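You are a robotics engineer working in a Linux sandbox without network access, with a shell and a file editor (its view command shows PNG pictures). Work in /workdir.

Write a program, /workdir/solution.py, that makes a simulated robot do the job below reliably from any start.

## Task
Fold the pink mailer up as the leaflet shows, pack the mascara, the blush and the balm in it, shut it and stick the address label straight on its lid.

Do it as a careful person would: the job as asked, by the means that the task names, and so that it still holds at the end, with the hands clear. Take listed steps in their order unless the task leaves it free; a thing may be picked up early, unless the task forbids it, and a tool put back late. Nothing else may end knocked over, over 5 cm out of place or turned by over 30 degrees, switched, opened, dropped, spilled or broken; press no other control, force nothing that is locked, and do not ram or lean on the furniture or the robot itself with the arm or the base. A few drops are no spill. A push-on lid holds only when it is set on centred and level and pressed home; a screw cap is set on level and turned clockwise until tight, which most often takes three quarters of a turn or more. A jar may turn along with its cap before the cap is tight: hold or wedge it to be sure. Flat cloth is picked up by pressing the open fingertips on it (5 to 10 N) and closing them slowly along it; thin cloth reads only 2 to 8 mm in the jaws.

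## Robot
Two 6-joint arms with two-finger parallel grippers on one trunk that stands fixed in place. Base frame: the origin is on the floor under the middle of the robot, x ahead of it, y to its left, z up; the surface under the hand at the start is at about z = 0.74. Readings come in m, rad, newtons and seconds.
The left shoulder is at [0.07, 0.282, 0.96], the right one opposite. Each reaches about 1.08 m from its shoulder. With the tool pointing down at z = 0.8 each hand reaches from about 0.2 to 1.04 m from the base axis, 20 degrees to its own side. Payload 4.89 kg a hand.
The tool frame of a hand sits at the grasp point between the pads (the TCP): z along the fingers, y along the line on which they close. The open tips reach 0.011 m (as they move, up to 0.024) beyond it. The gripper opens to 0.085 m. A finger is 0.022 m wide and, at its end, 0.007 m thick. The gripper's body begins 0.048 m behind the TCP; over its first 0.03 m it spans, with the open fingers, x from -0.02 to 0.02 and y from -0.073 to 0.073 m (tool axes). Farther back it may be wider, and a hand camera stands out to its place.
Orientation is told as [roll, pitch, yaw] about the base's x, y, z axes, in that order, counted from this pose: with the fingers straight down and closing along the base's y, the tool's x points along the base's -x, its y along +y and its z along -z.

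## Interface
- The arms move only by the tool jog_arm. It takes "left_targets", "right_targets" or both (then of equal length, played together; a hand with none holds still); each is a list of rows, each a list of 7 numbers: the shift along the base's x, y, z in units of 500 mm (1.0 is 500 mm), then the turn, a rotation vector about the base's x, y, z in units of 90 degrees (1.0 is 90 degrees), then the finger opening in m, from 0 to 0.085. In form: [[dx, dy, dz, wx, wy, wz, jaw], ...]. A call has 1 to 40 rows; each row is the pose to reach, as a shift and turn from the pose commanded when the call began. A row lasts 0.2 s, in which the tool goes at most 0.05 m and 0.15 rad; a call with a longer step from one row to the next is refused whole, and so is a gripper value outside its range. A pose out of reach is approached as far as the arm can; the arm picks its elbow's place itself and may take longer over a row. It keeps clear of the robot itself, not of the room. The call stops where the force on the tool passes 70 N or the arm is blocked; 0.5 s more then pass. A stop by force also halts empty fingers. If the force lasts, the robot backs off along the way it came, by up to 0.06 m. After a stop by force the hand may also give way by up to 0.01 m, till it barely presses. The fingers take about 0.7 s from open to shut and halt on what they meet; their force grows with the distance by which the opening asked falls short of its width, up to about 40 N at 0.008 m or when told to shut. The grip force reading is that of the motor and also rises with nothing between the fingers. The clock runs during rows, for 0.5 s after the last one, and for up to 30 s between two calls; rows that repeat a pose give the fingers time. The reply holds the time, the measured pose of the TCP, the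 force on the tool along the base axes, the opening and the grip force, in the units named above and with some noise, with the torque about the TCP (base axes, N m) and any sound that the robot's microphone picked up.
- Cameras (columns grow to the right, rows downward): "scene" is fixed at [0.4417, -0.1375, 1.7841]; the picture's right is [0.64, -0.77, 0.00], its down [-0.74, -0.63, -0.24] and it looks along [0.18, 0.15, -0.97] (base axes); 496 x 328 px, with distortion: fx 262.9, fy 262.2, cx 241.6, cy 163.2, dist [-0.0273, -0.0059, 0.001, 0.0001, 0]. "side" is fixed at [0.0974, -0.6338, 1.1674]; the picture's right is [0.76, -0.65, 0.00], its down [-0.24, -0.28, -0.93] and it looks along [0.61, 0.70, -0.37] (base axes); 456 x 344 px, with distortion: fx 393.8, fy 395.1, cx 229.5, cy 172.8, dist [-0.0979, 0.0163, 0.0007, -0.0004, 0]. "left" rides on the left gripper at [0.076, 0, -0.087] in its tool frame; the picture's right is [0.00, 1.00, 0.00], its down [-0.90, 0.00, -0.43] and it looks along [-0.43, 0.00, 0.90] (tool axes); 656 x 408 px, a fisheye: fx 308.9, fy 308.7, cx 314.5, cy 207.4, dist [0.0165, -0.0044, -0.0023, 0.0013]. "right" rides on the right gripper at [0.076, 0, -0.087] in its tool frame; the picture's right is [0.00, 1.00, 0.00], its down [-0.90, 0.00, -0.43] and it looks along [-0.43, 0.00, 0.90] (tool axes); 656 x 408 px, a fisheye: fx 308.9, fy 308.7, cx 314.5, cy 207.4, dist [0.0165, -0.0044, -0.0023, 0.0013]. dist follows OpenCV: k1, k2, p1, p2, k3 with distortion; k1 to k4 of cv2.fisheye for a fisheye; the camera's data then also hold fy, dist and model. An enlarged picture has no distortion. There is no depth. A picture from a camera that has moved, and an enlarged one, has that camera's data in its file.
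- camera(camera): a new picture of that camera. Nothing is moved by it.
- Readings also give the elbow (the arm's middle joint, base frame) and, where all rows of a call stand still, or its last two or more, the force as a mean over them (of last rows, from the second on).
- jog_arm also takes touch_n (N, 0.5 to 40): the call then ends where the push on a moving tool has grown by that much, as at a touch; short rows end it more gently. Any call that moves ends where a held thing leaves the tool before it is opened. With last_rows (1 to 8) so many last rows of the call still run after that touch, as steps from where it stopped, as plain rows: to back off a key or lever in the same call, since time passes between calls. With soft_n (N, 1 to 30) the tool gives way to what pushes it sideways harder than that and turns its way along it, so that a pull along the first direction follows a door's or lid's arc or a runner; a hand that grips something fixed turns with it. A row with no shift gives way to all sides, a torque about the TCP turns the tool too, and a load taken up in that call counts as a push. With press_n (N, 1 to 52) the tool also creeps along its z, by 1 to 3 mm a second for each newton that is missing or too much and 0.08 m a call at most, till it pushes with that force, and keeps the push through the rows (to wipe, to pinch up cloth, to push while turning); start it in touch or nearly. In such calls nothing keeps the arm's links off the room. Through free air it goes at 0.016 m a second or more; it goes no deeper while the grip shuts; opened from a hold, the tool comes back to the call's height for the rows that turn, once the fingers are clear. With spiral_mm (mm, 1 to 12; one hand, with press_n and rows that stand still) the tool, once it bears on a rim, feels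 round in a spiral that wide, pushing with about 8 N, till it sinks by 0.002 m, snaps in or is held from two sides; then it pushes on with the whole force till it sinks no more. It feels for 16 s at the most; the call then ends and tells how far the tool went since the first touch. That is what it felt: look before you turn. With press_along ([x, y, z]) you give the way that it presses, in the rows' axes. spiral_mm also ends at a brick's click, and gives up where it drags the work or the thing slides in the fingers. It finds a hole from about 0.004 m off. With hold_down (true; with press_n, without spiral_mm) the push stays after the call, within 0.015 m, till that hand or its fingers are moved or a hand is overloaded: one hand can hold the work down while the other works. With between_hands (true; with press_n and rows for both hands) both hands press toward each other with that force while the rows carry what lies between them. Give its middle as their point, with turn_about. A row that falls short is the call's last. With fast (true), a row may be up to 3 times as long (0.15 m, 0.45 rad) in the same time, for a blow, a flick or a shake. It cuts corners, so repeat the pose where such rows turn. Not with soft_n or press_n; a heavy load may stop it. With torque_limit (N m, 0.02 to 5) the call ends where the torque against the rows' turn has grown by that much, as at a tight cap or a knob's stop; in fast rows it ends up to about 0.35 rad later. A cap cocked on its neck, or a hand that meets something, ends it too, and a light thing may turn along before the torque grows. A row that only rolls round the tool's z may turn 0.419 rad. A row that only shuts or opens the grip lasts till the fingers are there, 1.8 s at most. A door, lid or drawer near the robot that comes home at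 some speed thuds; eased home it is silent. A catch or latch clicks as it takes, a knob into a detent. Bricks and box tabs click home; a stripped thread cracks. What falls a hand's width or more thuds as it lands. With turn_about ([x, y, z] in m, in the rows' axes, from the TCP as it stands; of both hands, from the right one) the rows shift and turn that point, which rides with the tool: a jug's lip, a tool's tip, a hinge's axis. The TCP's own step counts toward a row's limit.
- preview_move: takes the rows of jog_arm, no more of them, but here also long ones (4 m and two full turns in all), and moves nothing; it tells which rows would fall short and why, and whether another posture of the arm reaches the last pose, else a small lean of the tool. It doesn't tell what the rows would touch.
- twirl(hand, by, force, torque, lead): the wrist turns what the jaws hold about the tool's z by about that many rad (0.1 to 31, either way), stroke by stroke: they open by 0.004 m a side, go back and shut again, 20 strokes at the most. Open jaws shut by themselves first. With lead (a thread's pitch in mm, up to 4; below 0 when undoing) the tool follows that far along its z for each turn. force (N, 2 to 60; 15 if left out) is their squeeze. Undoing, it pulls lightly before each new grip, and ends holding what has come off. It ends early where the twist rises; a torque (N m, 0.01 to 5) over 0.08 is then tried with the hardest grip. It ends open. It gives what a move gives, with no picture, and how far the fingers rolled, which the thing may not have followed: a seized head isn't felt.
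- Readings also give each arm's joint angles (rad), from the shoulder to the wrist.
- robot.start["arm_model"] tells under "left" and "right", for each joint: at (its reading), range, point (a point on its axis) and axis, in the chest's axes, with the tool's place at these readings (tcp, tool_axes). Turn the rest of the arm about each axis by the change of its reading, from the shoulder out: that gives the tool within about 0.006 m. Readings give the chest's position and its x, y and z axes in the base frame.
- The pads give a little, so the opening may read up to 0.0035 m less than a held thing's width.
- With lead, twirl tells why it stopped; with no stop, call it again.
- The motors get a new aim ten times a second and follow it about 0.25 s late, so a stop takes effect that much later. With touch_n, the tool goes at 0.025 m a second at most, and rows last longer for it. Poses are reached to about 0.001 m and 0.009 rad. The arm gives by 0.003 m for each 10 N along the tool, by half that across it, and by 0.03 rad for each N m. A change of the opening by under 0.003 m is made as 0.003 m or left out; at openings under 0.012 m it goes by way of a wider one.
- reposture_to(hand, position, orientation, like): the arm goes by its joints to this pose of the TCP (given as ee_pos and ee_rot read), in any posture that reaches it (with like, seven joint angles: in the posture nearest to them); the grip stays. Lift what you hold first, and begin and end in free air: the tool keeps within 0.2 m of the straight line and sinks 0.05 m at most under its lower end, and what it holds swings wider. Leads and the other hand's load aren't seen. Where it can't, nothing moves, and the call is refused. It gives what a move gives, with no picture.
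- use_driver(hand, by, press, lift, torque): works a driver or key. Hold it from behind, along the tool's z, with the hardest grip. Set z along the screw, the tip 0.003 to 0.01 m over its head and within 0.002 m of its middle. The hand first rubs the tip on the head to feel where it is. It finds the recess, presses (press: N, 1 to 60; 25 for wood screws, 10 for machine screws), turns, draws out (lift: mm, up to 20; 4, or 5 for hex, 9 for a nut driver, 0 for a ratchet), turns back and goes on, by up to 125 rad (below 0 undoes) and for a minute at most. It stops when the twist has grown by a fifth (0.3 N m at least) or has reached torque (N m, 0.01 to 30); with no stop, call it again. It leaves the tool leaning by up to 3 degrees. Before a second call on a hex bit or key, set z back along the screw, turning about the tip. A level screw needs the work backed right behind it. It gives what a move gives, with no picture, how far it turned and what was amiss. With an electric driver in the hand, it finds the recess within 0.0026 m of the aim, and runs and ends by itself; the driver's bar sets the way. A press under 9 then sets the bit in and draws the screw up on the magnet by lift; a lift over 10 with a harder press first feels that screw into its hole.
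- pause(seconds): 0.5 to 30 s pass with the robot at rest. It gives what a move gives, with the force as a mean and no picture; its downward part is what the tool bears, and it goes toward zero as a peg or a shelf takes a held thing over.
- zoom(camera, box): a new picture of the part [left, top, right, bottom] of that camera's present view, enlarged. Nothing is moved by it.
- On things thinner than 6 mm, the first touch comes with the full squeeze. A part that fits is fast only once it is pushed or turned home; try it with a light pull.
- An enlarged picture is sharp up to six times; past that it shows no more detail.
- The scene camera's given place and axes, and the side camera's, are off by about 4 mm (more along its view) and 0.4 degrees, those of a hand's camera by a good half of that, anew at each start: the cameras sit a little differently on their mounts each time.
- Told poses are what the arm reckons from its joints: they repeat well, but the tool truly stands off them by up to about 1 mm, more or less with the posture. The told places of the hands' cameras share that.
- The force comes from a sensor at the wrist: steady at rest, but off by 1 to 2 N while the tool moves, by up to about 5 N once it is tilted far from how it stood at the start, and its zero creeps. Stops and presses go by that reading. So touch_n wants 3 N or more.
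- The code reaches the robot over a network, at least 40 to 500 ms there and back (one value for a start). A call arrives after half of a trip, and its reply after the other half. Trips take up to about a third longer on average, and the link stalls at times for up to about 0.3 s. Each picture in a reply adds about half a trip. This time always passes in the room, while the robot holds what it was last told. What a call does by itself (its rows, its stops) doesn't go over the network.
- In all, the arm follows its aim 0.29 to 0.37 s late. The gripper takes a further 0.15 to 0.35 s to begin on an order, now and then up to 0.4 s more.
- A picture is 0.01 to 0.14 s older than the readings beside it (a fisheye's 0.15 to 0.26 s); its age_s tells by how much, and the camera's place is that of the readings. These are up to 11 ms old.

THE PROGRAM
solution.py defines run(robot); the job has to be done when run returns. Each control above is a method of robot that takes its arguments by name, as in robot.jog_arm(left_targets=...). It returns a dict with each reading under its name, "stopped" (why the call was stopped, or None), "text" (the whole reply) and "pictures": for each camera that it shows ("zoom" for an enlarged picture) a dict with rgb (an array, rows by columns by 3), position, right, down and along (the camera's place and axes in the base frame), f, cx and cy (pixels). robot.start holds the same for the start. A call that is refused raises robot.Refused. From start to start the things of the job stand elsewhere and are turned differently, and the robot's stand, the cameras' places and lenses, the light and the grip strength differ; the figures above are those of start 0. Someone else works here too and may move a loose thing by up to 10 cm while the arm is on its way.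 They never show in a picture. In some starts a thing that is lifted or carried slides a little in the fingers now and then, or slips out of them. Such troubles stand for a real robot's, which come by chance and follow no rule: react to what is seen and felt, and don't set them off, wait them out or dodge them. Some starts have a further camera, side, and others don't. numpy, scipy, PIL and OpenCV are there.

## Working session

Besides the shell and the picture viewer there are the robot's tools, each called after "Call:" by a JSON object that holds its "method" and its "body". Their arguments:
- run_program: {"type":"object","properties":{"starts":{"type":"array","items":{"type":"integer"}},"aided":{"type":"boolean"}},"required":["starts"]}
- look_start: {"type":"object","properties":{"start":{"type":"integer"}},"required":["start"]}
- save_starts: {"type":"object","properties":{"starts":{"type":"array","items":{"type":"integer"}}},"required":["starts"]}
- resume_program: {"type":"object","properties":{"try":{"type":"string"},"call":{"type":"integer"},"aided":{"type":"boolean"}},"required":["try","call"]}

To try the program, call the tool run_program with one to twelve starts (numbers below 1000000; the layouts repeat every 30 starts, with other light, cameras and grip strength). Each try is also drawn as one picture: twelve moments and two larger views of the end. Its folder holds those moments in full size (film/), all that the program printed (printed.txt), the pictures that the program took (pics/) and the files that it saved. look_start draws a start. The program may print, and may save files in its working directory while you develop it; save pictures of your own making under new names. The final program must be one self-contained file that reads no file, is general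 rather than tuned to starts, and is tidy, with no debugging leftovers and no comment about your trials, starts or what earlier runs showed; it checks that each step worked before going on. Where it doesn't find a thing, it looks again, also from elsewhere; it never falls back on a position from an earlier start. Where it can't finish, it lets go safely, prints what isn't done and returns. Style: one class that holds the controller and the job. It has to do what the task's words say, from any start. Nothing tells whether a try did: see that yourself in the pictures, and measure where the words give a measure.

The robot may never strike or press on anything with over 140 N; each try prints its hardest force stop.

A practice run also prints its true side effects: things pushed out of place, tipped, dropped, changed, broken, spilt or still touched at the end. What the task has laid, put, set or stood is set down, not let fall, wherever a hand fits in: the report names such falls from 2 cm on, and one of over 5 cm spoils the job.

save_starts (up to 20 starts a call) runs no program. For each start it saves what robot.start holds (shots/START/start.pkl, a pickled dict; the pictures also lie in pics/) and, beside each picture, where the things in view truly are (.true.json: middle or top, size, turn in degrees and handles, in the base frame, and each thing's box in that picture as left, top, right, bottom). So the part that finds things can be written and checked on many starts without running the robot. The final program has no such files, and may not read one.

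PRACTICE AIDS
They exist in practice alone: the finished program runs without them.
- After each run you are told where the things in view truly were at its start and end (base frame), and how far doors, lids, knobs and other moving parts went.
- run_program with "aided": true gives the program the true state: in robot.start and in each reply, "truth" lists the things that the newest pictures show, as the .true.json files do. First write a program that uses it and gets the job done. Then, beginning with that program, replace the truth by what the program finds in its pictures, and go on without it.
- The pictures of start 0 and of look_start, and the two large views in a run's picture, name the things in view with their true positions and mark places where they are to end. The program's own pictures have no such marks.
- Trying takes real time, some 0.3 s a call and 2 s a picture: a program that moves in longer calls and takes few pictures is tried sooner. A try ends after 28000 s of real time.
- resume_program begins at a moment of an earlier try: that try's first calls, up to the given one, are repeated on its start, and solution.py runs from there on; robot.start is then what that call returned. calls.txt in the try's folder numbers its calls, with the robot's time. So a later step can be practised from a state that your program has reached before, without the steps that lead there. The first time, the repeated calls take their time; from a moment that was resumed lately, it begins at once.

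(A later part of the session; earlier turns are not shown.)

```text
truly, at the end (base frame, m): pink mailer middle [0.64, 0.036, 0.741], turned -90.0 degrees; mascara middle [0.641, 0.095, 0.752], turned -179.0 degrees; pink mailer inside top [0.644, 0.036, 0.743], turned -90.0 degrees; blush middle [0.645, 0.042, 0.751], turned 179.0 degrees; balm middle [0.622, -0.023, 0.751], turned -152.0 degrees; address label middle [0.643, 0.036, 0.804], turned -90.0 degrees; pink mailer lid middle [0.641, 0.036, 0.802], turned to 91.5 degrees (shut 90.0, open 0.0); pink mailer left wall top middle [0.64, 0.136, 0.805], turned to 86.5 degrees (shut 90.0, open 0.0); pink mailer left lid wing middle [0.64, 0.128, 0.779], turned to 89.0 degrees (shut 90.0, open 0.0); pink mailer front wall middle [0.578, 0.036, 0.773], turned to 89.3 degrees (shut 90.0, open 0.0); pink mailer tuck flap middle [0.581, 0.036, 0.772], turned to 88.1 degrees (shut 90.0, open 0.0); pink mailer right wall top middle [0.64, -0.064, 0.805], turned to 87.5 degrees (shut 90.0, open 0.0); pink mailer left inner wall middle [0.64, 0.132, 0.774], turned to 92.8 degrees (shut 90.0, open 0.0); pink mailer left front ear middle [0.605, 0.136, 0.772], turned to 89.5 degrees (shut 90.0, open 0.0); pink mailer left outer wall middle [0.64, 0.139, 0.773], turned to 89.6 degrees (shut 90.0, open 0.0); pink mailer left back ear middle [0.673, 0.136, 0.771], turned to 89.5 degrees (shut 90.0, open 0.0)
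truly, parts that move: pink mailer right inner wall turns from 90 (shut) to 0 (open) degrees: 0 at the start, 0 to 106.6 on the way, 91.8 at the end; pink mailer right wall top turns from 90 (shut) to 0 (open) degrees: 0 at the start, -0.1 to 99.6 on the way, 87.5 at the end; pink mailer right back ear turns from 90 (shut) to 0 (open) degrees: 0 at the start, -0.9 to 136.5 on the way, 89.5 at the end; pink mailer right outer wall turns from 90 (shut) to 0 (open) degrees: 0 at the start, 0 to 90.4 on the way, 89.6 at the end; pink mailer right lid wing turns from 90 (shut) to 0 (open) degrees: 0 at the start, 0 to 99.5 on the way, 89 at the end; pink mailer right front ear turns from 90 (shut) to 0 (open) degrees: -0 at the start, -0.6 to 137.2 on the way, 89.5 at the end; pink mailer left inner wall turns from 90 (shut) to 0 (open) degrees: 0 at the start, 0 to 109.7 on the way, 92.8 at the end; pink mailer back wall turns from 90 (shut) to 0 (open) degrees: -0 at the start, -0.5 to 91.2 on the way, 90.7 at the end
calls 371 t=814 real 1002s M640,36,-90 Tflap=88 LWtop=86 LIwall=93 RWtop=88 RIwall=92

start 6: the program ran to its end; ended at 689 s after 326 calls; force stops 0; side effects: none; picture: runs/069_start6/film.png
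truly, at the start (base frame, m): pink mailer middle [0.673, 0.083, 0.741], turned -108.0 degrees; mascara middle [0.878, 0.266, 0.749], turned 55.0 degrees; pink mailer inside top [0.676, 0.082, 0.743], turned -108.0 degrees; blush middle [0.586, 0.351, 0.748], turned -16.0 degrees; balm middle [0.716, -0.193, 0.748], turned 128.0 degrees; address label middle [0.684, -0.326, 0.815], turned -91.0 degrees; pink mailer left front ear middle [0.626, 0.233, 0.741], turned to -0.0 degrees (shut 90.0, open 0.0); pink mailer front wall middle [0.585, 0.113, 0.741], turned to 0.0 degrees (shut 90.0, open 0.0); pink mailer left wall top middle [0.726, 0.244, 0.741], turned to 0.0 degrees (shut 90.0, open 0.0); pink mailer left outer wall middle [0.715, 0.211, 0.741], turned to 0.0 degrees (shut 90.0, open 0.0); pink mailer left inner wall middle [0.737, 0.277, 0.741], turned to 0.0 degrees (shut 90.0, open 0.0); pink mailer right inner wall middle [0.608, -0.11, 0.741], turned to 0.0 degrees (shut 90.0, open 0.0); pink mailer right wall top middle [0.619, -0.078, 0.741], turned to 0.0 degrees (shut 90.0, open 0.0); pink mailer right outer wall middle [0.63, -0.045, 0.741], turned to 0.0 degrees (shut 90.0, open 0.0); pink mailer right front ear middle [0.545, -0.009, 0.741], turned to -0.0 degrees (shut 90.0, open 0.0); pink mailer left back ear middle [0.8, 0.175, 0.741], turned to 0.0 degrees (shut 90.0, open 0.0)
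truly, at the end (base frame, m): pink mailer middle [0.635, 0.028, 0.741], turned -89.0 degrees; mascara middle [0.634, 0.087, 0.752], turned 0.0 degrees; pink mailer inside top [0.639, 0.028, 0.743], turned -89.0 degrees; blush middle [0.64, 0.029, 0.751], turned 1.0 degrees; balm middle [0.613, -0.029, 0.751], turned 45.0 degrees; address label middle [0.636, 0.027, 0.804], turned -89.0 degrees; pink mailer lid middle [0.635, 0.028, 0.802], turned to 91.5 degrees (shut 90.0, open 0.0); pink mailer left wall top middle [0.633, 0.128, 0.805], turned to 87.3 degrees (shut 90.0, open 0.0); pink mailer left lid wing middle [0.634, 0.12, 0.779], turned to 89.0 degrees (shut 90.0, open 0.0); pink mailer front wall middle [0.573, 0.027, 0.773], turned to 89.3 degrees (shut 90.0, open 0.0); pink mailer tuck flap middle [0.576, 0.027, 0.772], turned to 88.1 degrees (shut 90.0, open 0.0); pink mailer right wall top middle [0.636, -0.072, 0.805], turned to 87.3 degrees (shut 90.0, open 0.0); pink mailer left inner wall middle [0.633, 0.124, 0.774], turned to 92.0 degrees (shut 90.0, open 0.0); pink mailer left front ear middle [0.599, 0.127, 0.772], turned to 89.5 degrees (shut 90.0, open 0.0); pink mailer left outer wall middle [0.633, 0.131, 0.773], turned to 89.6 degrees (shut 90.0, open 0.0); pink mailer left back ear middle [0.667, 0.128, 0.771], turned to 89.5 degrees (shut 90.0, open 0.0)
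truly, parts that move: pink mailer left front ear turns from 90 (shut) to 0 (open) degrees: -0 at the start, -1 to 141.9 on the way, 89.5 at the end; pink mailer front wall turns from 90 (shut) to 0 (open) degrees: 0 at the start, 0 to 134.7 on the way, 89.3 at the end; pink mailer left wall top turns from 90 (shut) to 0 (open) degrees: 0 at the start, 0 to 95.5 on the way, 87.3 at the end; pink mailer left outer wall turns from 90 (shut) to 0 (open) degrees: 0 at the start, 0 to 102.5 on the way, 89.6 at the end; pink mailer left inner wall turns from 90 (shut) to 0 (open) degrees: 0 at the start, 0 to 110.4 on the way, 92 at the end; pink mailer right inner wall turns from 90 (shut) to 0 (open) degrees: 0 at the start, 0 to 109.4 on the way, 92.1 at the end; pink mailer right wall top turns from 90 (shut) to 0 (open) degrees: 0 at the start, 0 to 99.5 on the way, 87.3 at the end; pink mailer right outer wall turns from 90 (shut) to 0 (open) degrees: 0 at the start, 0 to 90.4 on the way, 89.6 at the end
calls 326 t=689 real 913s M635,28,-89 Tflap=88 LWtop=87 LIwall=92 RWtop=87 RIwall=92

start 7: the program ran to its end; ended at 856 s after 336 calls; force stops 0; side effects: none; picture: runs/069_start7/film.png
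truly, at the start (base frame, m): pink mailer middle [0.605, 0.098, 0.741], turned -76.0 degrees; mascara middle [0.707, 0.441, 0.749], turned 147.0 degrees; pink mailer inside top [0.609, 0.099, 0.743], turned -76.0 degrees; blush middle [0.591, 0.453, 0.748], turned 127.0 degrees; balm middle [0.851, -0.101, 0.748], turned -100.0 degrees; address label middle [0.653, -0.345, 0.815], turned -76.0 degrees; pink mailer right inner wall middle [0.656, -0.1, 0.741], turned to 0.0 degrees (shut 90.0, open 0.0); label feeder middle [0.686, -0.336, 0.777], turned -76.0 degrees; pink mailer right wall top middle [0.647, -0.066, 0.741], turned to 0.0 degrees (shut 90.0, open 0.0); pink mailer left inner wall middle [0.555, 0.296, 0.741], turned to 0.0 degrees (shut 90.0, open 0.0); pink mailer right front ear middle [0.548, -0.048, 0.741], turned to -0.0 degrees (shut 90.0, open 0.0); pink mailer right outer wall middle [0.639, -0.033, 0.741], turned to 0.0 degrees (shut 90.0, open 0.0); pink mailer left wall top middle [0.564, 0.263, 0.741], turned to 0.0 degrees (shut 90.0, open 0.0); pink mailer left back ear middle [0.663, 0.244, 0.741], turned to 0.0 degrees (shut 90.0, open 0.0); pink mailer left outer wall middle [0.572, 0.229, 0.741], turned to 0.0 degrees (shut 90.0, open 0.0); pink mailer left lid wing middle [0.757, 0.256, 0.741], turned to 0.0 degrees (shut 90.0, open 0.0)
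truly, at the end (base frame, m): pink mailer middle [0.637, 0.018, 0.741], turned -90.0 degrees; mascara middle [0.64, 0.078, 0.752], turned 180.0 degrees; pink mailer inside top [0.641, 0.018, 0.743], turned -90.0 degrees; blush middle [0.643, 0.024, 0.751], turned 177.0 degrees; balm middle [0.619, -0.038, 0.751], turned -124.0 degrees; address label middle [0.639, 0.018, 0.804], turned -90.0 degrees; pink mailer lid middle [0.638, 0.018, 0.802], turned to 91.5 degrees (shut 90.0, open 0.0); pink mailer left wall top middle [0.638, 0.118, 0.805], turned to 87.7 degrees (shut 90.0, open 0.0); pink mailer left lid wing middle [0.638, 0.11, 0.779], turned to 89.0 degrees (shut 90.0, open 0.0); pink mailer front wall middle [0.575, 0.018, 0.773], turned to 89.3 degrees (shut 90.0, open 0.0); pink mailer tuck flap middle [0.578, 0.018, 0.772], turned to 88.1 degrees (shut 90.0, open 0.0); pink mailer right wall top middle [0.636, -0.082, 0.805], turned to 88.1 degrees (shut 90.0, open 0.0); pink mailer left inner wall middle [0.638, 0.114, 0.774], turned to 91.7 degrees (shut 90.0, open 0.0); pink mailer left front ear middle [0.603, 0.118, 0.772], turned to 89.5 degrees (shut 90.0, open 0.0); pink mailer left outer wall middle [0.638, 0.121, 0.773], turned to 89.6 degrees (shut 90.0, open 0.0); pink mailer back wall middle [0.698, 0.017, 0.773], turned to 90.7 degrees (shut 90.0, open 0.0)
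truly, parts that move: pink mailer right inner wall turns from 90 (shut) to 0 (open) degrees: 0 at the start, 0 to 109.8 on the way, 91.3 at the end; pink mailer right wall top turns from 90 (shut) to 0 (open) degrees: 0 at the start, -0.1 to 98.6 on the way, 88.1 at the end; pink mailer left inner wall turns from 90 (shut) to 0 (open) degrees: 0 at the start, 0 to 109.4 on the way, 91.7 at the end; pink mailer right front ear turns from 90 (shut) to 0 (open) degrees: -0 at the start, -1.1 to 137.5 on the way, 89.5 at the end; pink mailer right outer wall turns from 90 (shut) to 0 (open) degrees: 0 at the start, 0 to 90.4 on the way, 89.6 at the end; pink mailer left wall top turns from 90 (shut) to 0 (open) degrees: 0 at the start, -0.1 to 98.2 on the way, 87.7 at the end; pink mailer left back ear turns from 90 (shut) to 0 (open) degrees: 0 at the start, -1 to 138.3 on the way, 89.5 at the end; pink mailer left outer wall turns from 90 (shut) to 0 (open) degrees: 0 at the start, 0 to 101.6 on the way, 89.6 at the end
calls 336 t=856 real 1022s M637,18,-90 Tflap=88 LWtop=88 LIwall=92 RWtop=88

start 9: the program ran to its end; ended at 487 s after 224 calls; force stops 0; side effects: none; picture: runs/069_start9/film.png
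truly, at the start (base frame, m): pink mailer middle [0.518, 0.046, 0.741], turned -108.0 degrees; mascara middle [0.715, 0.202, 0.749], turned 91.0 degrees; pink mailer inside top [0.522, 0.044, 0.743], turned -108.0 degrees; blush middle [0.643, 0.374, 0.748], turned 132.0 degrees; balm middle [0.565, -0.385, 0.748], turned 175.0 degrees; address label middle [0.766, -0.331, 0.815], turned -99.0 degrees; pink mailer left inner wall middle [0.583, 0.239, 0.741], turned to 0.0 degrees (shut 90.0, open 0.0); pink mailer left wall top middle [0.572, 0.207, 0.741], turned to 0.0 degrees (shut 90.0, open 0.0); pink mailer left outer wall middle [0.561, 0.174, 0.741], turned to 0.0 degrees (shut 90.0, open 0.0); pink mailer left back ear middle [0.646, 0.137, 0.741], turned to 0.0 degrees (shut 90.0, open 0.0); pink mailer right back ear middle [0.565, -0.104, 0.741], turned to 0.0 degrees (shut 90.0, open 0.0); pink mailer right inner wall middle [0.454, -0.148, 0.741], turned to 0.0 degrees (shut 90.0, open 0.0); pink mailer right wall top middle [0.464, -0.116, 0.741], turned to 0.0 degrees (shut 90.0, open 0.0); pink mailer right outer wall middle [0.475, -0.083, 0.741], turned to 0.0 degrees (shut 90.0, open 0.0); pink mailer right lid wing middle [0.658, -0.123, 0.741], turned to 0.0 degrees (shut 90.0, open 0.0); pink mailer left front ear middle [0.472, 0.195, 0.741], turned to -0.0 degrees (shut 90.0, open 0.0)
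truly, at the end (base frame, m): pink mailer middle [0.486, 0.023, 0.741], turned -87.0 degrees; mascara middle [0.74, 0.279, 0.749], turned 91.0 degrees; pink mailer inside top [0.49, 0.023, 0.743], turned -87.0 degrees; blush middle [0.643, 0.374, 0.748], turned 132.0 degrees; balm middle [0.565, -0.385, 0.748], turned 175.0 degrees; address label middle [0.766, -0.331, 0.815], turned -99.0 degrees; label feeder middle [0.801, -0.337, 0.777], turned -99.0 degrees; pink mailer left lid wing middle [0.54, 0.14, 0.866], turned to 16.6 degrees (shut 90.0, open 0.0); pink mailer right lid wing middle [0.559, -0.089, 0.865], turned to 0.0 degrees (shut 90.0, open 0.0); pink mailer tuck flap middle [0.556, 0.026, 0.952], turned to 1.3 degrees (shut 90.0, open 0.0); pink mailer right inner wall middle [0.496, -0.167, 0.793], turned to 1.1 degrees (shut 90.0, open 0.0); pink mailer lid middle [0.552, 0.026, 0.864], turned to -0.6 degrees (shut 90.0, open 0.0); pink mailer left wall top middle [0.481, 0.123, 0.804], turned to 93.9 degrees (shut 90.0, open 0.0); pink mailer left back ear middle [0.516, 0.125, 0.773], turned to 89.5 degrees (shut 90.0, open 0.0); pink mailer right wall top middle [0.495, -0.138, 0.775], turned to 1.0 degrees (shut 90.0, open 0.0); pink mailer left outer wall middle [0.481, 0.126, 0.773], turned to 89.6 degrees (shut 90.0, open 0.0)
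truly, parts that move: pink mailer left inner wall turns from 90 (shut) to 0 (open) degrees: 0 at the start, 0 to 105.3 on the way, 85.5 at the end; pink mailer left wall top turns from 90 (shut) to 0 (open) degrees: 0 at the start, -0.1 to 98.5 on the way, 93.9 at the end; pink mailer left outer wall turns from 90 (shut) to 0 (open) degrees: 0 at the start, 0 to 102.2 on the way, 89.6 at the end; pink mailer left back ear turns from 90 (shut) to 0 (open) degrees: 0 at the start, -0.8 to 140.1 on the way, 89.5 at the end; pink mailer right back ear turns from 90 (shut) to 0 (open) degrees: 0 at the start, -0.9 to 136.4 on the way, 81.1 at the end; pink mailer right inner wall turns from 90 (shut) to 0 (open) degrees: 0 at the start, 0 to 1.4 on the way, 1.1 at the end; pink mailer right wall top turns from 90 (shut) to 0 (open) degrees: 0 at the start, -0.1 to 1.3 on the way, 1 at the end; pink mailer right outer wall turns from 90 (shut) to 0 (open) degrees: 0 at the start, 0 to 40.3 on the way, 29.8 at the end
Could not lock the left side wall: a pose was out of reach
Giving up (the mailer does not look as expected). Not done: lock the left side wall; lock the right side wall; crease the tuck flap; pack the blush; pack the mascara; pack the balm; shut the lid; lay the label on the lid; press the label on
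calls 224 t=487 real 600s M486,23,-87 Bwall=88 LLwing=17 LWtop=94 LIwall=86 RFear=83 RBear=81 ROwall=30

start 11: the program ran to its end; ended at 770 s after 365 calls; force stops 0; side effects: none; picture: runs/069_start11/film.png
truly, at the start (base frame, m): pink mailer middle [0.783, 0.073, 0.741], turned 68.0 degrees; mascara middle [0.744, 0.316, 0.749], turned 164.0 degrees; pink mailer inside top [0.779, 0.075, 0.743], turned 68.0 degrees; blush middle [0.738, 0.401, 0.748], turned 85.0 degrees; balm middle [0.734, -0.305, 0.748], turned 56.0 degrees; address label middle [0.863, -0.256, 0.815], turned -74.0 degrees; pink mailer right lid wing middle [0.655, 0.25, 0.741], turned to 0.0 degrees (shut 90.0, open 0.0); pink mailer tuck flap middle [0.531, 0.176, 0.741], turned to -0.0 degrees (shut 90.0, open 0.0); pink mailer right back ear middle [0.746, 0.226, 0.741], turned to 0.0 degrees (shut 90.0, open 0.0); pink mailer lid middle [0.612, 0.143, 0.741], turned to -0.0 degrees (shut 90.0, open 0.0); pink mailer left inner wall middle [0.706, -0.116, 0.741], turned to 0.0 degrees (shut 90.0, open 0.0); label feeder middle [0.896, -0.247, 0.777], turned -74.0 degrees; pink mailer left wall top middle [0.719, -0.084, 0.741], turned to 0.0 degrees (shut 90.0, open 0.0); pink mailer back wall middle [0.697, 0.108, 0.741], turned to -0.0 degrees (shut 90.0, open 0.0); pink mailer left outer wall middle [0.732, -0.052, 0.741], turned to 0.0 degrees (shut 90.0, open 0.0); pink mailer right wall top middle [0.847, 0.23, 0.741], turned to 0.0 degrees (shut 90.0, open 0.0)
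truly, at the end (base frame, m): pink mailer middle [0.638, 0.02, 0.741], turned -90.0 degrees; mascara middle [0.869, 0.38, 0.749], turned 164.0 degrees; pink mailer inside top [0.642, 0.02, 0.743], turned -90.0 degrees; blush middle [0.738, 0.401, 0.748], turned 85.0 degrees; balm middle [0.734, -0.305, 0.748], turned 56.0 degrees; address label middle [0.863, -0.256, 0.815], turned -74.0 degrees; pink mailer tuck flap middle [0.732, 0.019, 0.934], turned to 65.8 degrees (shut 90.0, open 0.0); pink mailer left lid wing middle [0.72, 0.134, 0.863], turned to 16.5 degrees (shut 90.0, open 0.0); pink mailer right lid wing middle [0.726, -0.096, 0.86], turned to 0.1 degrees (shut 90.0, open 0.0); pink mailer lid middle [0.726, 0.019, 0.859], turned to -23.5 degrees (shut 90.0, open 0.0); pink mailer left wall top middle [0.638, 0.12, 0.805], turned to 88.0 degrees (shut 90.0, open 0.0); pink mailer right wall top middle [0.638, -0.081, 0.805], turned to 87.0 degrees (shut 90.0, open 0.0); pink mailer left back ear middle [0.673, 0.12, 0.772], turned to 89.5 degrees (shut 90.0, open 0.0); pink mailer right back ear middle [0.673, -0.081, 0.772], turned to 89.5 degrees (shut 90.0, open 0.0); pink mailer left inner wall middle [0.638, 0.116, 0.774], turned to 91.3 degrees (shut 90.0, open 0.0); pink mailer left outer wall middle [0.638, 0.123, 0.773], turned to 89.6 degrees (shut 90.0, open 0.0)
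truly, parts that move: pink mailer right lid wing turns from 90 (shut) to 0 (open) degrees: 0 at the start, 0 to 0.1 on the way, 0.1 at the end; pink mailer tuck flap turns from 90 (shut) to 0 (open) degrees: -0 at the start, -0 to 126.2 on the way, 65.8 at the end; pink mailer right back ear turns from 90 (shut) to 0 (open) degrees: 0 at the start, -0.8 to 136 on the way, 89.5 at the end; pink mailer lid turns from 90 (shut) to 0 (open) degrees: -0 at the start, -49 to 9.5 on the way, -23.5 at the end; pink mailer left inner wall turns from 90 (shut) to 0 (open) degrees: 0 at the start, 0 to 109.6 on the way, 91.3 at the end; pink mailer left wall top turns from 90 (shut) to 0 (open) degrees: 0 at the start, 0 to 90.9 on the way, 88 at the end; pink mailer back wall turns from 90 (shut) to 0 (open) degrees: -0 at the start, -0.4 to 89.2 on the way, 89 at the end; pink mailer left outer wall turns from 90 (shut) to 0 (open) degrees: 0 at the start, 0 to 102.1 on the way, 89.6 at the end
Could not pack the blush: the blush cannot be made out
Could not pack the blush: the blush cannot be made out
Could not pack the blush: the blush cannot be made out
Giving up (no success in 3 tries). Not done: pack the blush; pack the mascara; pack the balm; shut the lid; lay the label on the lid; press the label on
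calls 365 t=770 real 881s M638,20,-90 lid=-24 Tflap=66 LLwing=16 LWtop=88 RWtop=87 RIwall=92

start 12: the program ran to its end; ended at 762 s after 312 calls; force stops 0; side effects: none; picture: runs/069_start12/film.png
truly, at the start (base frame, m): pink mailer middle [0.632, 0.118, 0.741], turned -83.0 degrees; mascara middle [0.597, 0.447, 0.749], turned -145.0 degrees; pink mailer inside top [0.636, 0.119, 0.743], turned -83.0 degrees; blush middle [0.753, 0.364, 0.748], turned -148.0 degrees; balm middle [0.639, -0.183, 0.748], turned -3.0 degrees; address label middle [0.618, -0.328, 0.815], turned -119.0 degrees; pink mailer right inner wall middle [0.657, -0.084, 0.741], turned to 0.0 degrees (shut 90.0, open 0.0); pink mailer right wall top middle [0.653, -0.05, 0.741], turned to 0.0 degrees (shut 90.0, open 0.0); pink mailer left inner wall middle [0.606, 0.321, 0.741], turned to 0.0 degrees (shut 90.0, open 0.0); pink mailer left back ear middle [0.707, 0.256, 0.741], turned to 0.0 degrees (shut 90.0, open 0.0); pink mailer right outer wall middle [0.648, -0.016, 0.741], turned to 0.0 degrees (shut 90.0, open 0.0); pink mailer left wall top middle [0.611, 0.287, 0.741], turned to 0.0 degrees (shut 90.0, open 0.0); pink mailer right front ear middle [0.557, -0.019, 0.741], turned to -0.0 degrees (shut 90.0, open 0.0); pink mailer left lid wing middle [0.801, 0.256, 0.741], turned to 0.0 degrees (shut 90.0, open 0.0); pink mailer left outer wall middle [0.615, 0.252, 0.741], turned to 0.0 degrees (shut 90.0, open 0.0); pink mailer right back ear middle [0.739, 0.003, 0.741], turned to 0.0 degrees (shut 90.0, open 0.0)
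truly, at the end (base frame, m): pink mailer middle [0.638, 0.025, 0.741], turned -90.0 degrees; mascara middle [0.639, 0.084, 0.752], turned 180.0 degrees; pink mailer inside top [0.642, 0.025, 0.743], turned -90.0 degrees; blush middle [0.642, 0.027, 0.751], turned -180.0 degrees; balm middle [0.619, -0.03, 0.751], turned -62.0 degrees; address label middle [0.64, 0.024, 0.804], turned -90.0 degrees; pink mailer lid middle [0.639, 0.025, 0.802], turned to 91.5 degrees (shut 90.0, open 0.0); pink mailer left wall top middle [0.639, 0.125, 0.804], turned to 92.2 degrees (shut 90.0, open 0.0); pink mailer left lid wing middle [0.639, 0.117, 0.779], turned to 89.0 degrees (shut 90.0, open 0.0); pink mailer front wall middle [0.576, 0.025, 0.773], turned to 89.3 degrees (shut 90.0, open 0.0); pink mailer tuck flap middle [0.58, 0.025, 0.772], turned to 88.1 degrees (shut 90.0, open 0.0); pink mailer right wall top middle [0.638, -0.076, 0.805], turned to 87.2 degrees (shut 90.0, open 0.0); pink mailer left inner wall middle [0.639, 0.121, 0.773], turned to 87.1 degrees (shut 90.0, open 0.0); pink mailer left front ear middle [0.604, 0.125, 0.772], turned to 89.5 degrees (shut 90.0, open 0.0); pink mailer left outer wall middle [0.639, 0.128, 0.773], turned to 89.6 degrees (shut 90.0, open 0.0); pink mailer back wall middle [0.699, 0.024, 0.773], turned to 90.7 degrees (shut 90.0, open 0.0)
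truly, parts that move: pink mailer right inner wall turns from 90 (shut) to 0 (open) degrees: 0 at the start, 0 to 109.1 on the way, 92.2 at the end; pink mailer right wall top turns from 90 (shut) to 0 (open) degrees: 0 at the start, 0 to 99.1 on the way, 87.2 at the end; pink mailer left inner wall turns from 90 (shut) to 0 (open) degrees: 0 at the start, 0 to 115.1 on the way, 87.1 at the end; pink mailer left back ear turns from 90 (shut) to 0 (open) degrees: 0 at the start, -0.9 to 138.8 on the way, 89.5 at the end; pink mailer right outer wall turns from 90 (shut) to 0 (open) degrees: 0 at the start, 0 to 90.4 on the way, 89.6 at the end; pink mailer left wall top turns from 90 (shut) to 0 (open) degrees: 0 at the start, 0 to 94.5 on the way, 92.2 at the end; pink mailer right front ear turns from 90 (shut) to 0 (open) degrees: -0 at the start, -0.9 to 137.3 on the way, 89.5 at the end; pink mailer left lid wing turns from 90 (shut) to 0 (open) degrees: 0 at the start, 0 to 99.8 on the way, 89 at the end
calls 312 t=762 real 937s M638,25,-90 Tflap=88 LWtop=92 LIwall=87 RWtop=87 RIwall=92

start 15: the program ran to its end; ended at 852 s after 365 calls; force stops 0; side effects: none; picture: runs/069_start15/film.png
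truly, at the start (base frame, m): pink mailer middle [0.57, 0.02, 0.741], turned -120.0 degrees; mascara middle [0.815, 0.411, 0.749], turned 126.0 degrees; pink mailer inside top [0.574, 0.018, 0.743], turned -120.0 degrees; blush middle [0.793, 0.19, 0.748], turned -176.0 degrees; balm middle [0.601, -0.296, 0.748], turned -73.0 degrees; address label middle [0.701, -0.328, 0.815], turned -60.0 degrees; label feeder middle [0.731, -0.311, 0.777], turned -60.0 degrees; pink mailer right lid wing middle [0.672, -0.173, 0.741], turned to 0.0 degrees (shut 90.0, open 0.0); pink mailer right back ear middle [0.585, -0.137, 0.741], turned to 0.0 degrees (shut 90.0, open 0.0); pink mailer right inner wall middle [0.467, -0.157, 0.741], turned to 0.0 degrees (shut 90.0, open 0.0); pink mailer right wall top middle [0.485, -0.127, 0.741], turned to 0.0 degrees (shut 90.0, open 0.0); pink mailer lid middle [0.73, -0.073, 0.741], turned to -0.0 degrees (shut 90.0, open 0.0); pink mailer right outer wall middle [0.502, -0.097, 0.741], turned to 0.0 degrees (shut 90.0, open 0.0); pink mailer back wall middle [0.651, -0.027, 0.741], turned to -0.0 degrees (shut 90.0, open 0.0); pink mailer tuck flap middle [0.805, -0.118, 0.741], turned to -0.0 degrees (shut 90.0, open 0.0); pink mailer left front ear middle [0.555, 0.176, 0.741], turned to -0.0 degrees (shut 90.0, open 0.0)
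truly, at the end (base frame, m): pink mailer middle [0.633, 0.019, 0.741], turned -90.0 degrees; mascara middle [0.636, 0.078, 0.752], turned -180.0 degrees; pink mailer inside top [0.637, 0.019, 0.743], turned -90.0 degrees; blush middle [0.64, 0.026, 0.751], turned 178.0 degrees; balm middle [0.616, -0.04, 0.751], turned -40.0 degrees; address label middle [0.636, 0.018, 0.804], turned -90.0 degrees; pink mailer lid middle [0.634, 0.019, 0.802], turned to 91.5 degrees (shut 90.0, open 0.0); pink mailer left wall top middle [0.633, 0.119, 0.805], turned to 86.8 degrees (shut 90.0, open 0.0); pink mailer left lid wing middle [0.634, 0.111, 0.779], turned to 89.0 degrees (shut 90.0, open 0.0); pink mailer front wall middle [0.572, 0.019, 0.773], turned to 89.3 degrees (shut 90.0, open 0.0); pink mailer tuck flap middle [0.575, 0.019, 0.772], turned to 88.1 degrees (shut 90.0, open 0.0); pink mailer right wall top middle [0.634, -0.081, 0.805], turned to 89.4 degrees (shut 90.0, open 0.0); pink mailer left inner wall middle [0.633, 0.115, 0.774], turned to 92.6 degrees (shut 90.0, open 0.0); pink mailer left front ear middle [0.599, 0.119, 0.772], turned to 89.5 degrees (shut 90.0, open 0.0); pink mailer left outer wall middle [0.633, 0.122, 0.773], turned to 89.6 degrees (shut 90.0, open 0.0); pink mailer left back ear middle [0.667, 0.119, 0.771], turned to 89.5 degrees (shut 90.0, open 0.0)
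truly, parts that move: pink mailer right lid wing turns from 90 (shut) to 0 (open) degrees: 0 at the start, 0 to 99.8 on the way, 89 at the end; pink mailer right back ear turns from 90 (shut) to 0 (open) degrees: 0 at the start, -0.9 to 136.7 on the way, 89.5 at the end; pink mailer right inner wall turns from 90 (shut) to 0 (open) degrees: 0 at the start, 0 to 108.8 on the way, 90 at the end; pink mailer right wall top turns from 90 (shut) to 0 (open) degrees: 0 at the start, -0.1 to 99.4 on the way, 89.4 at the end; pink mailer lid turns from 90 (shut) to 0 (open) degrees: -0 at the start, -48.9 to 91.5 on the way, 91.5 at the end; pink mailer right outer wall turns from 90 (shut) to 0 (open) degrees: 0 at the start, 0 to 90.4 on the way, 89.6 at the end; pink mailer back wall turns from 90 (shut) to 0 (open) degrees: -0 at the start, -0.4 to 91.2 on the way, 90.7 at the end; pink mailer tuck flap turns from 90 (shut) to 0 (open) degrees: -0 at the start, -0 to 125.9 on the way, 88.1 at the end
calls 365 t=852 real 1052s M633,19,-90 Tflap=88 LWtop=87 LIwall=93
```

```bash
cd /workdir; grep -n "STEP" runs/069_start9/log.txt | tail -3; tail -60 runs/069_start9/log.txt | cut -c1-260
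```

```text
142:## STEP raise the left flap call 137
162:## STEP raise the right flap call 157
173:## STEP lock the left side wall call 167
162 jog_arm t=358 raise_flap:877 L[-30,-5,7] F[-1,-5,26] w0.0 g10 R[230,-44,170] F[-1,-2,0] w0.0 g15 | M421,21,-91 Fwall=59 Bwall=56 LFear=73 LBear=72 LLwing=17 LOwall=40 RFear=71 RBear=70
163 jog_arm t=360 let_go:269<raise_flap:878 L[-31,-6,43] F[0,-1,0] w0.0 g15 | M421,21,-91 Fwall=59 Bwall=56 LFear=73 LBear=72 LLwing=17 LOwall=40 RFear=71 RBear=70
164 jog_arm t=362 rise:277<view_mailer:503 L[-31,-6,268] F[0,0,0] w0.0 g15 R[230,-45,270] F[-1,-2,-1] w0.0 g16 | M421,21,-91 Fwall=59 Bwall=56 LFear=73 LBear=72 LLwing=17 LOwall=40 RFear=71 RBear=70
165 jog_arm t=365 view_mailer:504<look:519 L[-115,49,290] F[0,0,0] w84.7 g0 R[115,51,290] F[0,0,0] w85.3 g0 | M421,21,-91 Fwall=59 Bwall=56 LFear=73 LBear=72 LLwing=17 LOwall=40 RFear=71 RBear=71
## look share 0.93 at [420.7, 21.4, -90.7] err -0.3,0.4,0.3 Fwall 57/59 Bwall 56/56 LFear 76/73 LBear 70/72 LLwing 16/17 LOwall 41/40 RFear 71/71 RBear 69/71 ROwall 41/0
## look share 0.93 at [420.7, 21.4, -90.7] err -0.3,0.4,0.3 Fwall 57/59 Bwall 56/56 LFear 75/73 LBear 70/72 LLwing 16/17 LOwall 41/40 RFear 71/71 RBear 69/71 ROwall 41/0
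## STEP lock the left side wall call 167
168 jog_arm t=370 make_way:283<slide:719 L[-239,76,303] F[0,-1,0] w84.7 g0 R[241,82,303] F[0,0,1] w85.3 g0 | M421,21,-91 Fwall=59 Bwall=56 LFear=73 LBear=72 LLwing=17 LOwall=40 RFear=71 RBear=71
169 jog_arm t=372 slide:720<bring:737 L[-52,5,150] F[0,0,1] w0.0 g14 R[52,4,150] F[-1,-1,0] w0.0 g16 | M421,21,-91 Fwall=59 Bwall=56 LFear=73 LBear=72 LLwing=17 LOwall=40 RFear=71 RBear=71
170 jog_arm t=374 slide:721<bring:737 L[-52,5,10] F[0,-1,0] w0.0 g13 R[53,5,10] F[-1,-1,-1] w0.0 g16 | M421,21,-91 Fwall=59 Bwall=56 LFear=73 LBear=72 LLwing=17 LOwall=40 RFear=71 RBear=71 ROwall=40
171 jog_arm t=375 slide:722<bring:737 L[-52,5,4] F[-1,-2,13] w0.0 g13 R[52,5,3] F[1,-3,11] w0.0 g16 | M421,21,-91 Fwall=59 Bwall=56 LFear=73 LBear=72 LLwing=17 LOwall=40 RFear=71 RBear=71 ROwall=40
172 jog_arm t=378 slide:724<bring:737 L[-52,74,3] F[-5,-6,13] w0.0 g14 R[54,75,3] F[3,-5,10] w0.0 g16 | M493,19,-90 Fwall=59 Bwall=56 LFear=73 LBear=72 LLwing=17 LOwall=38 RFear=71 RBear=70 ROwall=38
173 jog_arm t=379 slide:725<bring:737 L[-51,75,30] F[0,0,0] w0.0 g13 R[53,77,30] F[-1,-1,-1] w0.0 g16 | M493,19,-90 Fwall=59 Bwall=56 LFear=73 LBear=72 LLwing=17 LOwall=38 RFear=71 RBear=70 ROwall=38
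174 jog_arm t=381 rise:277<view_mailer:503 L[-52,11,267] F[0,0,0] w0.0 g13 R[52,11,268] F[-1,-1,0] w0.0 g17 | M493,19,-90 Fwall=59 Bwall=56 LFear=73 LBear=72 LLwing=17 LOwall=38 RFear=71 RBear=70 ROwall=38
175 jog_arm t=385 view_mailer:504<look:519 L[-114,50,290] F[0,-1,0] w85.3 g0 R[115,49,290] F[0,1,0] w85.3 g0 | M493,19,-90 Fwall=59 Bwall=56 LFear=73 LBear=72 LLwing=17 LOwall=38 RFear=71 RBear=70 ROwall=38
## look share 0.95 at [492.9, 19.9, -90.1] err -0.1,0.9,-0.1 Fwall 58/59 Bwall 56/56 LFear 74/73 LBear 74/72 LLwing 16/17 LOwall 39/38 RFear 70/71 RBear 73/70 ROwall 39/38
178 jog_arm t=389 make_way:283<pin_base:847 L[-241,7,303] F[0,0,0] w85.3 g0 R[240,7,303] F[0,0,0] w85.3 g0 | M493,19,-90 Fwall=59 Bwall=56 LFear=73 LBear=72 LLwing=17 LOwall=38 RFear=71 RBear=70 ROwall=38
179 jog_arm t=394 hold_down:263<pin_base:848 R[31,-6,10] F[-1,-1,0] w0.0 g16 | M493,19,-90 Fwall=59 Bwall=56 LFear=73 LBear=72 LLwing=17 LOwall=38 RFear=71 RBear=70 ROwall=38
180 jog_arm t=396 hold_down:264<pin_base:848 R[30,-6,7] F[1,-7,25] w0.0 g10 | M493,19,-90 Fwall=59 Bwall=56 LFear=73 LBear=72 LLwing=17 LOwall=38 RFear=71 RBear=70 ROwall=38
181 jog_arm t=403 lock_side:930 L[-92,20,87] F[0,-1,6] w65.3 g0 R[30,-6,7] F[0,-6,25] w0.0 g11 | M493,19,-90 Fwall=59 Bwall=56 LFear=115 LBear=113 LLwing=17 LOwall=102 LWtop=22 LIwall=36 RFear=71 RBear=70 ROwall=38
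182 jog_arm t=404 let_go:269<lock_side:932 L[-92,20,86] F[1,-1,4] w65.3 g1 R[30,-6,41] F[-1,-1,0] w0.0 g16 | M493,19,-90 Fwall=59 Bwall=56 LFear=115 LBear=113 LLwing=17 LOwall=102 LWtop=22 LIwall=38 RFear=71 RBear=70 ROwall=38
183 jog_arm t=406 lock_side:933 L[-92,20,85] F[0,-1,4] w64.7 g0 R[30,-6,112] F[0,-1,0] w0.0 g16 | M493,19,-90 Fwall=59 Bwall=56 LFear=114 LBear=113 LLwing=17 LOwall=102 LWtop=22 LIwall=39 RFear=71 RBear=70 ROwall=38
184 jog_arm t=408 draw_walls_upright:918<lock_side:935 L[-92,20,85] F[1,-2,4] w64.7 g0 R[117,7,79] F[1,0,1] w81.5 g0 | M493,19,-90 Fwall=59 Bwall=56 LFear=114 LBear=113 LLwing=17 LOwall=102 LWtop=22 LIwall=40 RFear=71 RBear=70 ROwall=38
185 jog_arm t=415 draw_walls_upright:919<lock_side:935 R[99,2,51] F[0,0,6] w29.3 g0 | M493,19,-90 Fwall=59 Bwall=56 LLwing=17 LWtop=35 LIwall=40 ROwall=38
186 jog_arm t=418 lock_side:937 L[-79,20,42] F[1,-1,2] w50.5 g0 R[99,2,51] F[0,0,6] w29.3 g0 | M493,19,-90 Fwall=59 Bwall=56 LLwing=17 LWtop=83 LIwall=42 ROwall=38
187 jog_arm t=421 lock_side:937 L[-90,20,21] F[7,-3,9] w27.3 g6 R[99,1,51] F[0,0,6] w28.7 g0 | M493,19,-90 Fwall=59 Bwall=56 LLwing=17 LWtop=98 LIwall=61 RFear=88 RBear=88 ROwall=38
188 jog_arm t=422 lock_side:937 L[-98,20,22] F[5,-3,6] w18.8 g17 R[98,2,52] F[-2,0,7] w28.4 g0 | M493,23,-90 Fwall=59 Bwall=56 LLwing=17 LWtop=78 LIwall=92 RFear=86 RBear=82 ROwall=31
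189 jog_arm t=424 grip:257<seat_tabs:949 L[-99,20,22] F[4,-3,6] w18.0 g15 R[98,2,52] F[-1,0,8] w28.4 g0 | M493,23,-90 Fwall=59 Bwall=56 LLwing=17 LWtop=76 LIwall=94 RFear=86 RBear=82 ROwall=31
190 jog_arm t=426 grip:257<seat_tabs:953 L[-100,20,22] F[-1,-2,0] w13.9 g9 R[98,2,52] F[0,0,8] w28.7 g0 | M493,22,-90 Fwall=59 Bwall=56 LLwing=17 LWtop=71 LIwall=104 RFear=86 RBear=82 ROwall=31
191 jog_arm t=428 seat_tabs:954<lock_side:940 L[-100,20,14] F[-3,-4,28] w14.5 g9 R[98,2,52] F[0,0,7] w28.4 g0 | M493,22,-90 Fwall=59 Bwall=56 LLwing=17 LWtop=70 LIwall=105 RFear=86 RBear=82 ROwall=31
192 jog_arm t=430 seat_tabs:954<lock_side:940 L[-100,20,14] F[-4,-3,44] w14.5 g10 R[98,1,52] F[0,0,7] w28.4 g0 | M493,22,-90 Fwall=59 Bwall=56 LLwing=17 LWtop=71 LIwall=104 RFear=86 RBear=82 ROwall=31
193 jog_arm t=432 grip:257<seat_tabs:953 L[-100,19,13] F[-5,-5,48] w13.9 g20 R[99,1,52] F[0,0,7] w28.4 g0 | M493,22,-90 Fwall=59 Bwall=56 LLwing=17 LWtop=70 LIwall=105 RFear=86 RBear=82 ROwall=31
194 jog_arm t=433 seat_tabs:954<lock_side:940 L[-100,19,12] F[-3,-6,54] w13.6 g20 R[99,1,52] F[0,0,7] w28.4 g0 | M493,22,-90 Fwall=59 Bwall=56 LLwing=17 LWtop=70 LIwall=105 RFear=86 RBear=82 ROwall=31
195 jog_arm t=436 grip:257<seat_tabs:953 L[-101,18,13] F[2,-2,-1] w11.3 g0 R[99,2,51] F[1,0,7] w28.7 g0 | M493,21,-90 Fwall=59 Bwall=56 LLwing=17 LWtop=76 LIwall=104 RFear=87 RBear=83 ROwall=31
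196 jog_arm t=438 seat_tabs:954<lock_side:940 L[-99,19,10] F[-1,-5,54] w11.9 g2 R[99,1,51] F[0,0,6] w28.4 g0heard: click, click | M493,21,-90 Fwall=59 Bwall=56 LLwing=17 LWtop=94 LIwall=86 RFear=87 RBear=83 ROwall=31
197 jog_arm t=441 grip:257<seat_tabs:957 L[-100,19,10] F[1,-2,0] w13.9 g0 R[99,2,51] F[1,-1,7] w28.7 g0 | M493,21,-90 Fwall=59 Bwall=56 LLwing=17 LWtop=94 LIwall=85 RFear=87 RBear=83 ROwall=31
198 jog_arm t=442 grip:257<back_off:292 L[-100,19,11] F[1,-2,0] w28.1 g0 R[99,2,51] F[1,-1,7] w28.7 g0 | M493,21,-90 Fwall=59 Bwall=56 LLwing=17 LWtop=94 LIwall=85 RFear=87 RBear=83 ROwall=31
199 jog_arm t=444 back_off:293 L[-99,-17,50] F[1,-2,0] w28.1 g0 R[98,2,51] F[-1,-1,7] w28.7 g0 | M487,22,-87 Fwall=59 Bwall=56 LLwing=17 LWtop=94 LIwall=85 RFear=87 RBear=83 ROwall=30
200 jog_arm t=447 grip:257<back_off:292 R[98,1,55] F[1,0,3] w44.4 g0 | M486,23,-87 Fwall=59 Bwall=56 LLwing=17 LWtop=94 LIwall=86 RFear=86 RBear=81 ROwall=30
201 jog_arm t=449 back_off:293 R[99,-5,120] F[0,1,0] w42.9 g0 | M486,23,-87 Bwall=56 LLwing=17 LWtop=94 LIwall=86 RFear=83 RBear=81 ROwall=30
202 jog_arm t=450 rise:277<back_off:297 L[-99,-17,270] F[2,-2,-1] w28.1 g0 | M486,23,-87 Bwall=88 LLwing=17 LWtop=94 LIwall=86 RFear=83 RBear=81 ROwall=30
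203 jog_arm t=452 rise:277<back_off:297 R[99,-5,268] F[0,0,0] w42.9 g0 | M486,23,-87 Bwall=88 LLwing=17 LWtop=94 LIwall=86 RFear=83 RBear=81 ROwall=30
204 jog_arm t=456 view_mailer:504<look:519 L[-115,50,289] F[0,-1,0] w85.3 g0 R[115,51,290] F[0,0,1] w85.3 g0 | M486,23,-87 Bwall=88 LLwing=17 LWtop=94 LIwall=86 RFear=83 RBear=81 ROwall=30
## look share 0.51 at [486.8, 23.6, -87.4] err 0.8,0.6,-0.4 Fwall 88/89 Bwall 53/88 LFear 72/90 LBear 76/90 LLwing 16/17 LWtop 96/94 RFear 71/83 RBear 73/81 ROwall 31/30
## look share 0.49 at [486.7, 23.5, -87.4] err 0.7,0.5,-0.4 Fwall 88/89 Bwall 55/88 LFear 75/90 LBear 76/90 LLwing 16/17 RFear 71/83 RBear 74/81 ROwall 31/30
## look share 0.69 at [492.8, 24.3, -86.4] err 6.8,1.3,0.6 Fwall 82/89 LLwing 18/17 RFear 71/83 RBear 75/81 ROwall 30/30
207 jog_arm t=463 search:540<look:529 L[-310,207,330] F[0,-1,0] w85.3 g0 R[350,208,330] F[0,0,0] w85.3 g0 | M486,23,-87 Bwall=88 LLwing=17 LWtop=94 LIwall=86 RFear=83 RBear=81 ROwall=30
## spot mailer [420.         -72.         -50.07113891] 0.49
211 jog_arm t=467 view_mailer:504<look:519 L[-88,124,290] F[0,0,0] w85.3 g0 R[88,-24,291] F[0,0,0] w85.3 g0 | M486,23,-87 Bwall=88 LLwing=17 LWtop=94 LIwall=86 RFear=83 RBear=81 ROwall=30
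## look share 0.10 at [409.8, -69.8, -51.8] err -76.2,-92.8,35.2 Fwall 55/89 Bwall 48/88 LFear 74/90 LBear 73/90 LLwing 10/17 LOwall 100/90 RFear 67/83 RBear 72/81 ROwall 37/30
## look share 0.10 at [410.0, -70.2, -51.8] err -76.0,-93.2,35.2 Fwall 55/89 Bwall 48/88 LFear 74/90 LBear 73/90 LLwing 10/17 LOwall 100/90 RFear 67/83 RBear 73/81 ROwall 38/30
## look share 0.11 at [412.1, -62.8, -50.1] err -73.9,-85.8,36.9 Fwall 103/89 Bwall 42/88 Tflap 19/1 LBear 100/90 LLwing 32/17 LOwall 100/90 RFear 60/83 RBear 57/81 RLwing 69/0 ROwall 52/30 RWtop 55/1
214 jog_arm t=475 search:540<look:529 L[-310,207,329] F[0,0,0] w85.3 g0 R[350,208,330] F[1,0,0] w85.3 g0 | M486,23,-87 Bwall=88 LLwing=17 LWtop=94 LIwall=86 RFear=83 RBear=81 ROwall=30
## spot mailer [420.         -72.         -50.07113891] 0.49
218 jog_arm t=479 view_mailer:504<look:519 L[-88,124,290] F[0,0,0] w85.3 g0 R[89,-24,290] F[0,0,0] w85.3 g0 | M486,23,-87 Bwall=88 LLwing=17 LWtop=94 LIwall=86 RFear=83 RBear=81 ROwall=30
## look share 0.10 at [410.1, -69.6, -51.7] err -75.9,-92.6,35.3 Fwall 55/89 Bwall 48/88 LFear 74/90 LBear 74/90 LLwing 10/17 LOwall 100/90 RFear 67/83 RBear 73/81 ROwall 38/30
## look share 0.10 at [409.6, -69.0, -51.9] err -76.4,-92.0,35.1 Fwall 56/89 Bwall 48/88 LFear 74/90 LBear 74/90 LLwing 10/17 LOwall 100/90 RFear 68/83 RBear 73/81 ROwall 37/30
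## look share 0.11 at [414.6, -63.4, -49.4] err -71.4,-86.4,37.6 Fwall 100/89 Bwall 42/88 Tflap 20/1 LBear 100/90 LLwing 32/17 LOwall 100/90 RFear 46/83 RBear 56/81 RLwing 72/0 ROwall 57/30 RWtop 43/1 RIwall 4/1
221 jog_arm t=487 search:540<look:529 L[-310,207,330] F[0,-1,0] w85.3 g0 R[350,208,330] F[0,0,0] w85.3 g0 | M486,23,-87 Bwall=88 LLwing=17 LWtop=94 LIwall=86 RFear=83 RBear=81 ROwall=30
## spot mailer [420.         -72.         -50.07113891] 0.49
```

```bash
cd /workdir && grep -n "##" runs/069_start11/log.txt | tail -45 | cut -c1-200; ls runs/069_start11/pics | tail -20
```

```text
214:## look share 0.63 at [598.7, 20.9, -91.0] err 6.7,0.9,-1.0 Fwall 83/90 LLwing 22/17 RFear 72/85 RBear 73/81 ROwall 29/28
215:## look share 0.63 at [598.7, 20.9, -91.0] err 6.7,0.9,-1.0 Fwall 83/90 LLwing 22/17 RFear 72/85 RBear 73/81 ROwall 29/28
217:## spot mailer [592.          12.         -90.51775303] 0.84
219:## look share 0.52 at [597.4, 20.4, -92.1] err 5.4,0.4,-2.1 LLwing 24/17 LOwall 87/90 LWtop 97/89 RFear 71/85 RBear 73/81 ROwall 29/28
220:## look share 0.61 at [598.7, 20.9, -91.1] err 6.7,0.9,-1.1 Fwall 83/90 LLwing 23/17 RFear 72/85 RBear 73/81 ROwall 29/28
221:## look share 0.61 at [598.7, 20.9, -91.1] err 6.7,0.9,-1.1 Fwall 83/90 LLwing 23/17 RFear 73/85 RBear 73/81 ROwall 29/28
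223:## spot mailer [592.          12.         -90.51775303] 0.84
225:## look share 0.41 at [597.2, 20.3, -92.1] err 5.2,0.3,-2.1 LLwing 23/17 LOwall 77/90 RFear 71/85 RBear 73/81 ROwall 29/28
226:## look share 0.64 at [598.6, 21.1, -90.9] err 6.6,1.1,-0.9 Fwall 83/90 LLwing 22/17 RFear 72/85 RBear 73/81 ROwall 29/28
227:## STEP lock the right side wall call 224
247:## look share 0.89 at [595.7, 21.8, -91.0] err 1.7,-0.2,0.0 Fwall 87/90 LLwing 18/17
248:## look share 0.89 at [595.7, 21.8, -91.0] err 1.7,-0.2,0.0 Fwall 87/90 LLwing 18/17
249:## STEP crease the tuck flap call 245
263:## look share 0.98 at [638.1, 19.8, -90.0] err 0.1,-0.2,0.0 Fwall 89/90 lid -25/-24 Tflap 66/66 LLwing 16/16
264:## look share 0.98 at [638.1, 19.7, -90.0] err 0.1,-0.3,0.0 Fwall 89/90 lid -25/-24 Tflap 66/66 LLwing 16/16
265:## STEP pack the blush call 260
268:## spot blush [740. 404. -10.] 0.44
271:## spot blush [ 732.  400. -180.] 0.93
274:## spot blush [740. 404. -10.] 0.44
277:## spot blush [ 732.  400. -180.] 0.93
280:## spot blush [740. 404. -10.] 0.44
283:## spot blush [ 732.  400. -180.] 0.93
286:## spot blush [740. 404. -10.] 0.45
289:## spot blush [ 732.  400. -180.] 0.92
291:## look share 0.98 at [637.8, 19.9, -89.9] err -0.2,-0.1,0.1 Fwall 89/90 lid -25/-24 Tflap 66/66 LLwing 16/16
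292:## STEP pack the blush call 295
295:## spot blush [740. 404. -10.] 0.44
298:## spot blush [ 732.  400. -180.] 0.93
301:## spot blush [740. 404. -10.] 0.45
304:## spot blush [ 732.  400. -180.] 0.92
307:## spot blush [740. 404. -10.] 0.45
310:## spot blush [ 732.  400. -180.] 0.93
313:## spot blush [740. 404. -10.] 0.44
316:## spot blush [ 732.  400. -180.] 0.93
318:## look share 0.98 at [638.0, 19.8, -89.9] err -0.0,-0.2,0.1 Fwall 89/90 lid -25/-24 Tflap 66/66 LLwing 16/16
319:## STEP pack the blush call 330
322:## spot blush [740. 404. -10.] 0.44
325:## spot blush [ 732.  400. -180.] 0.93
328:## spot blush [740. 404. -10.] 0.44
331:## spot blush [ 732.  400. -180.] 0.93
334:## spot blush [740. 404. -10.] 0.44
337:## spot blush [ 732.  400. -180.] 0.93
340:## spot blush [740. 404. -10.] 0.44
343:## spot blush [ 732.  400. -180.] 0.93
345:## look share 0.98 at [637.7, 19.9, -89.9] err -0.3,-0.1,0.1 Fwall 89/90 lid -25/-24 Tflap 66/66 LLwing 16/16
393_left.json
393_left.png
396_scene.json
396_scene.png
397_left.json
397_left.png
398_right.json
398_right.png
401_left.json
401_left.png
404_scene.json
404_scene.png
405_left.json
405_left.png
406_right.json
406_right.png
408_left.json
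408_left.png
409_right.json
409_right.png
```

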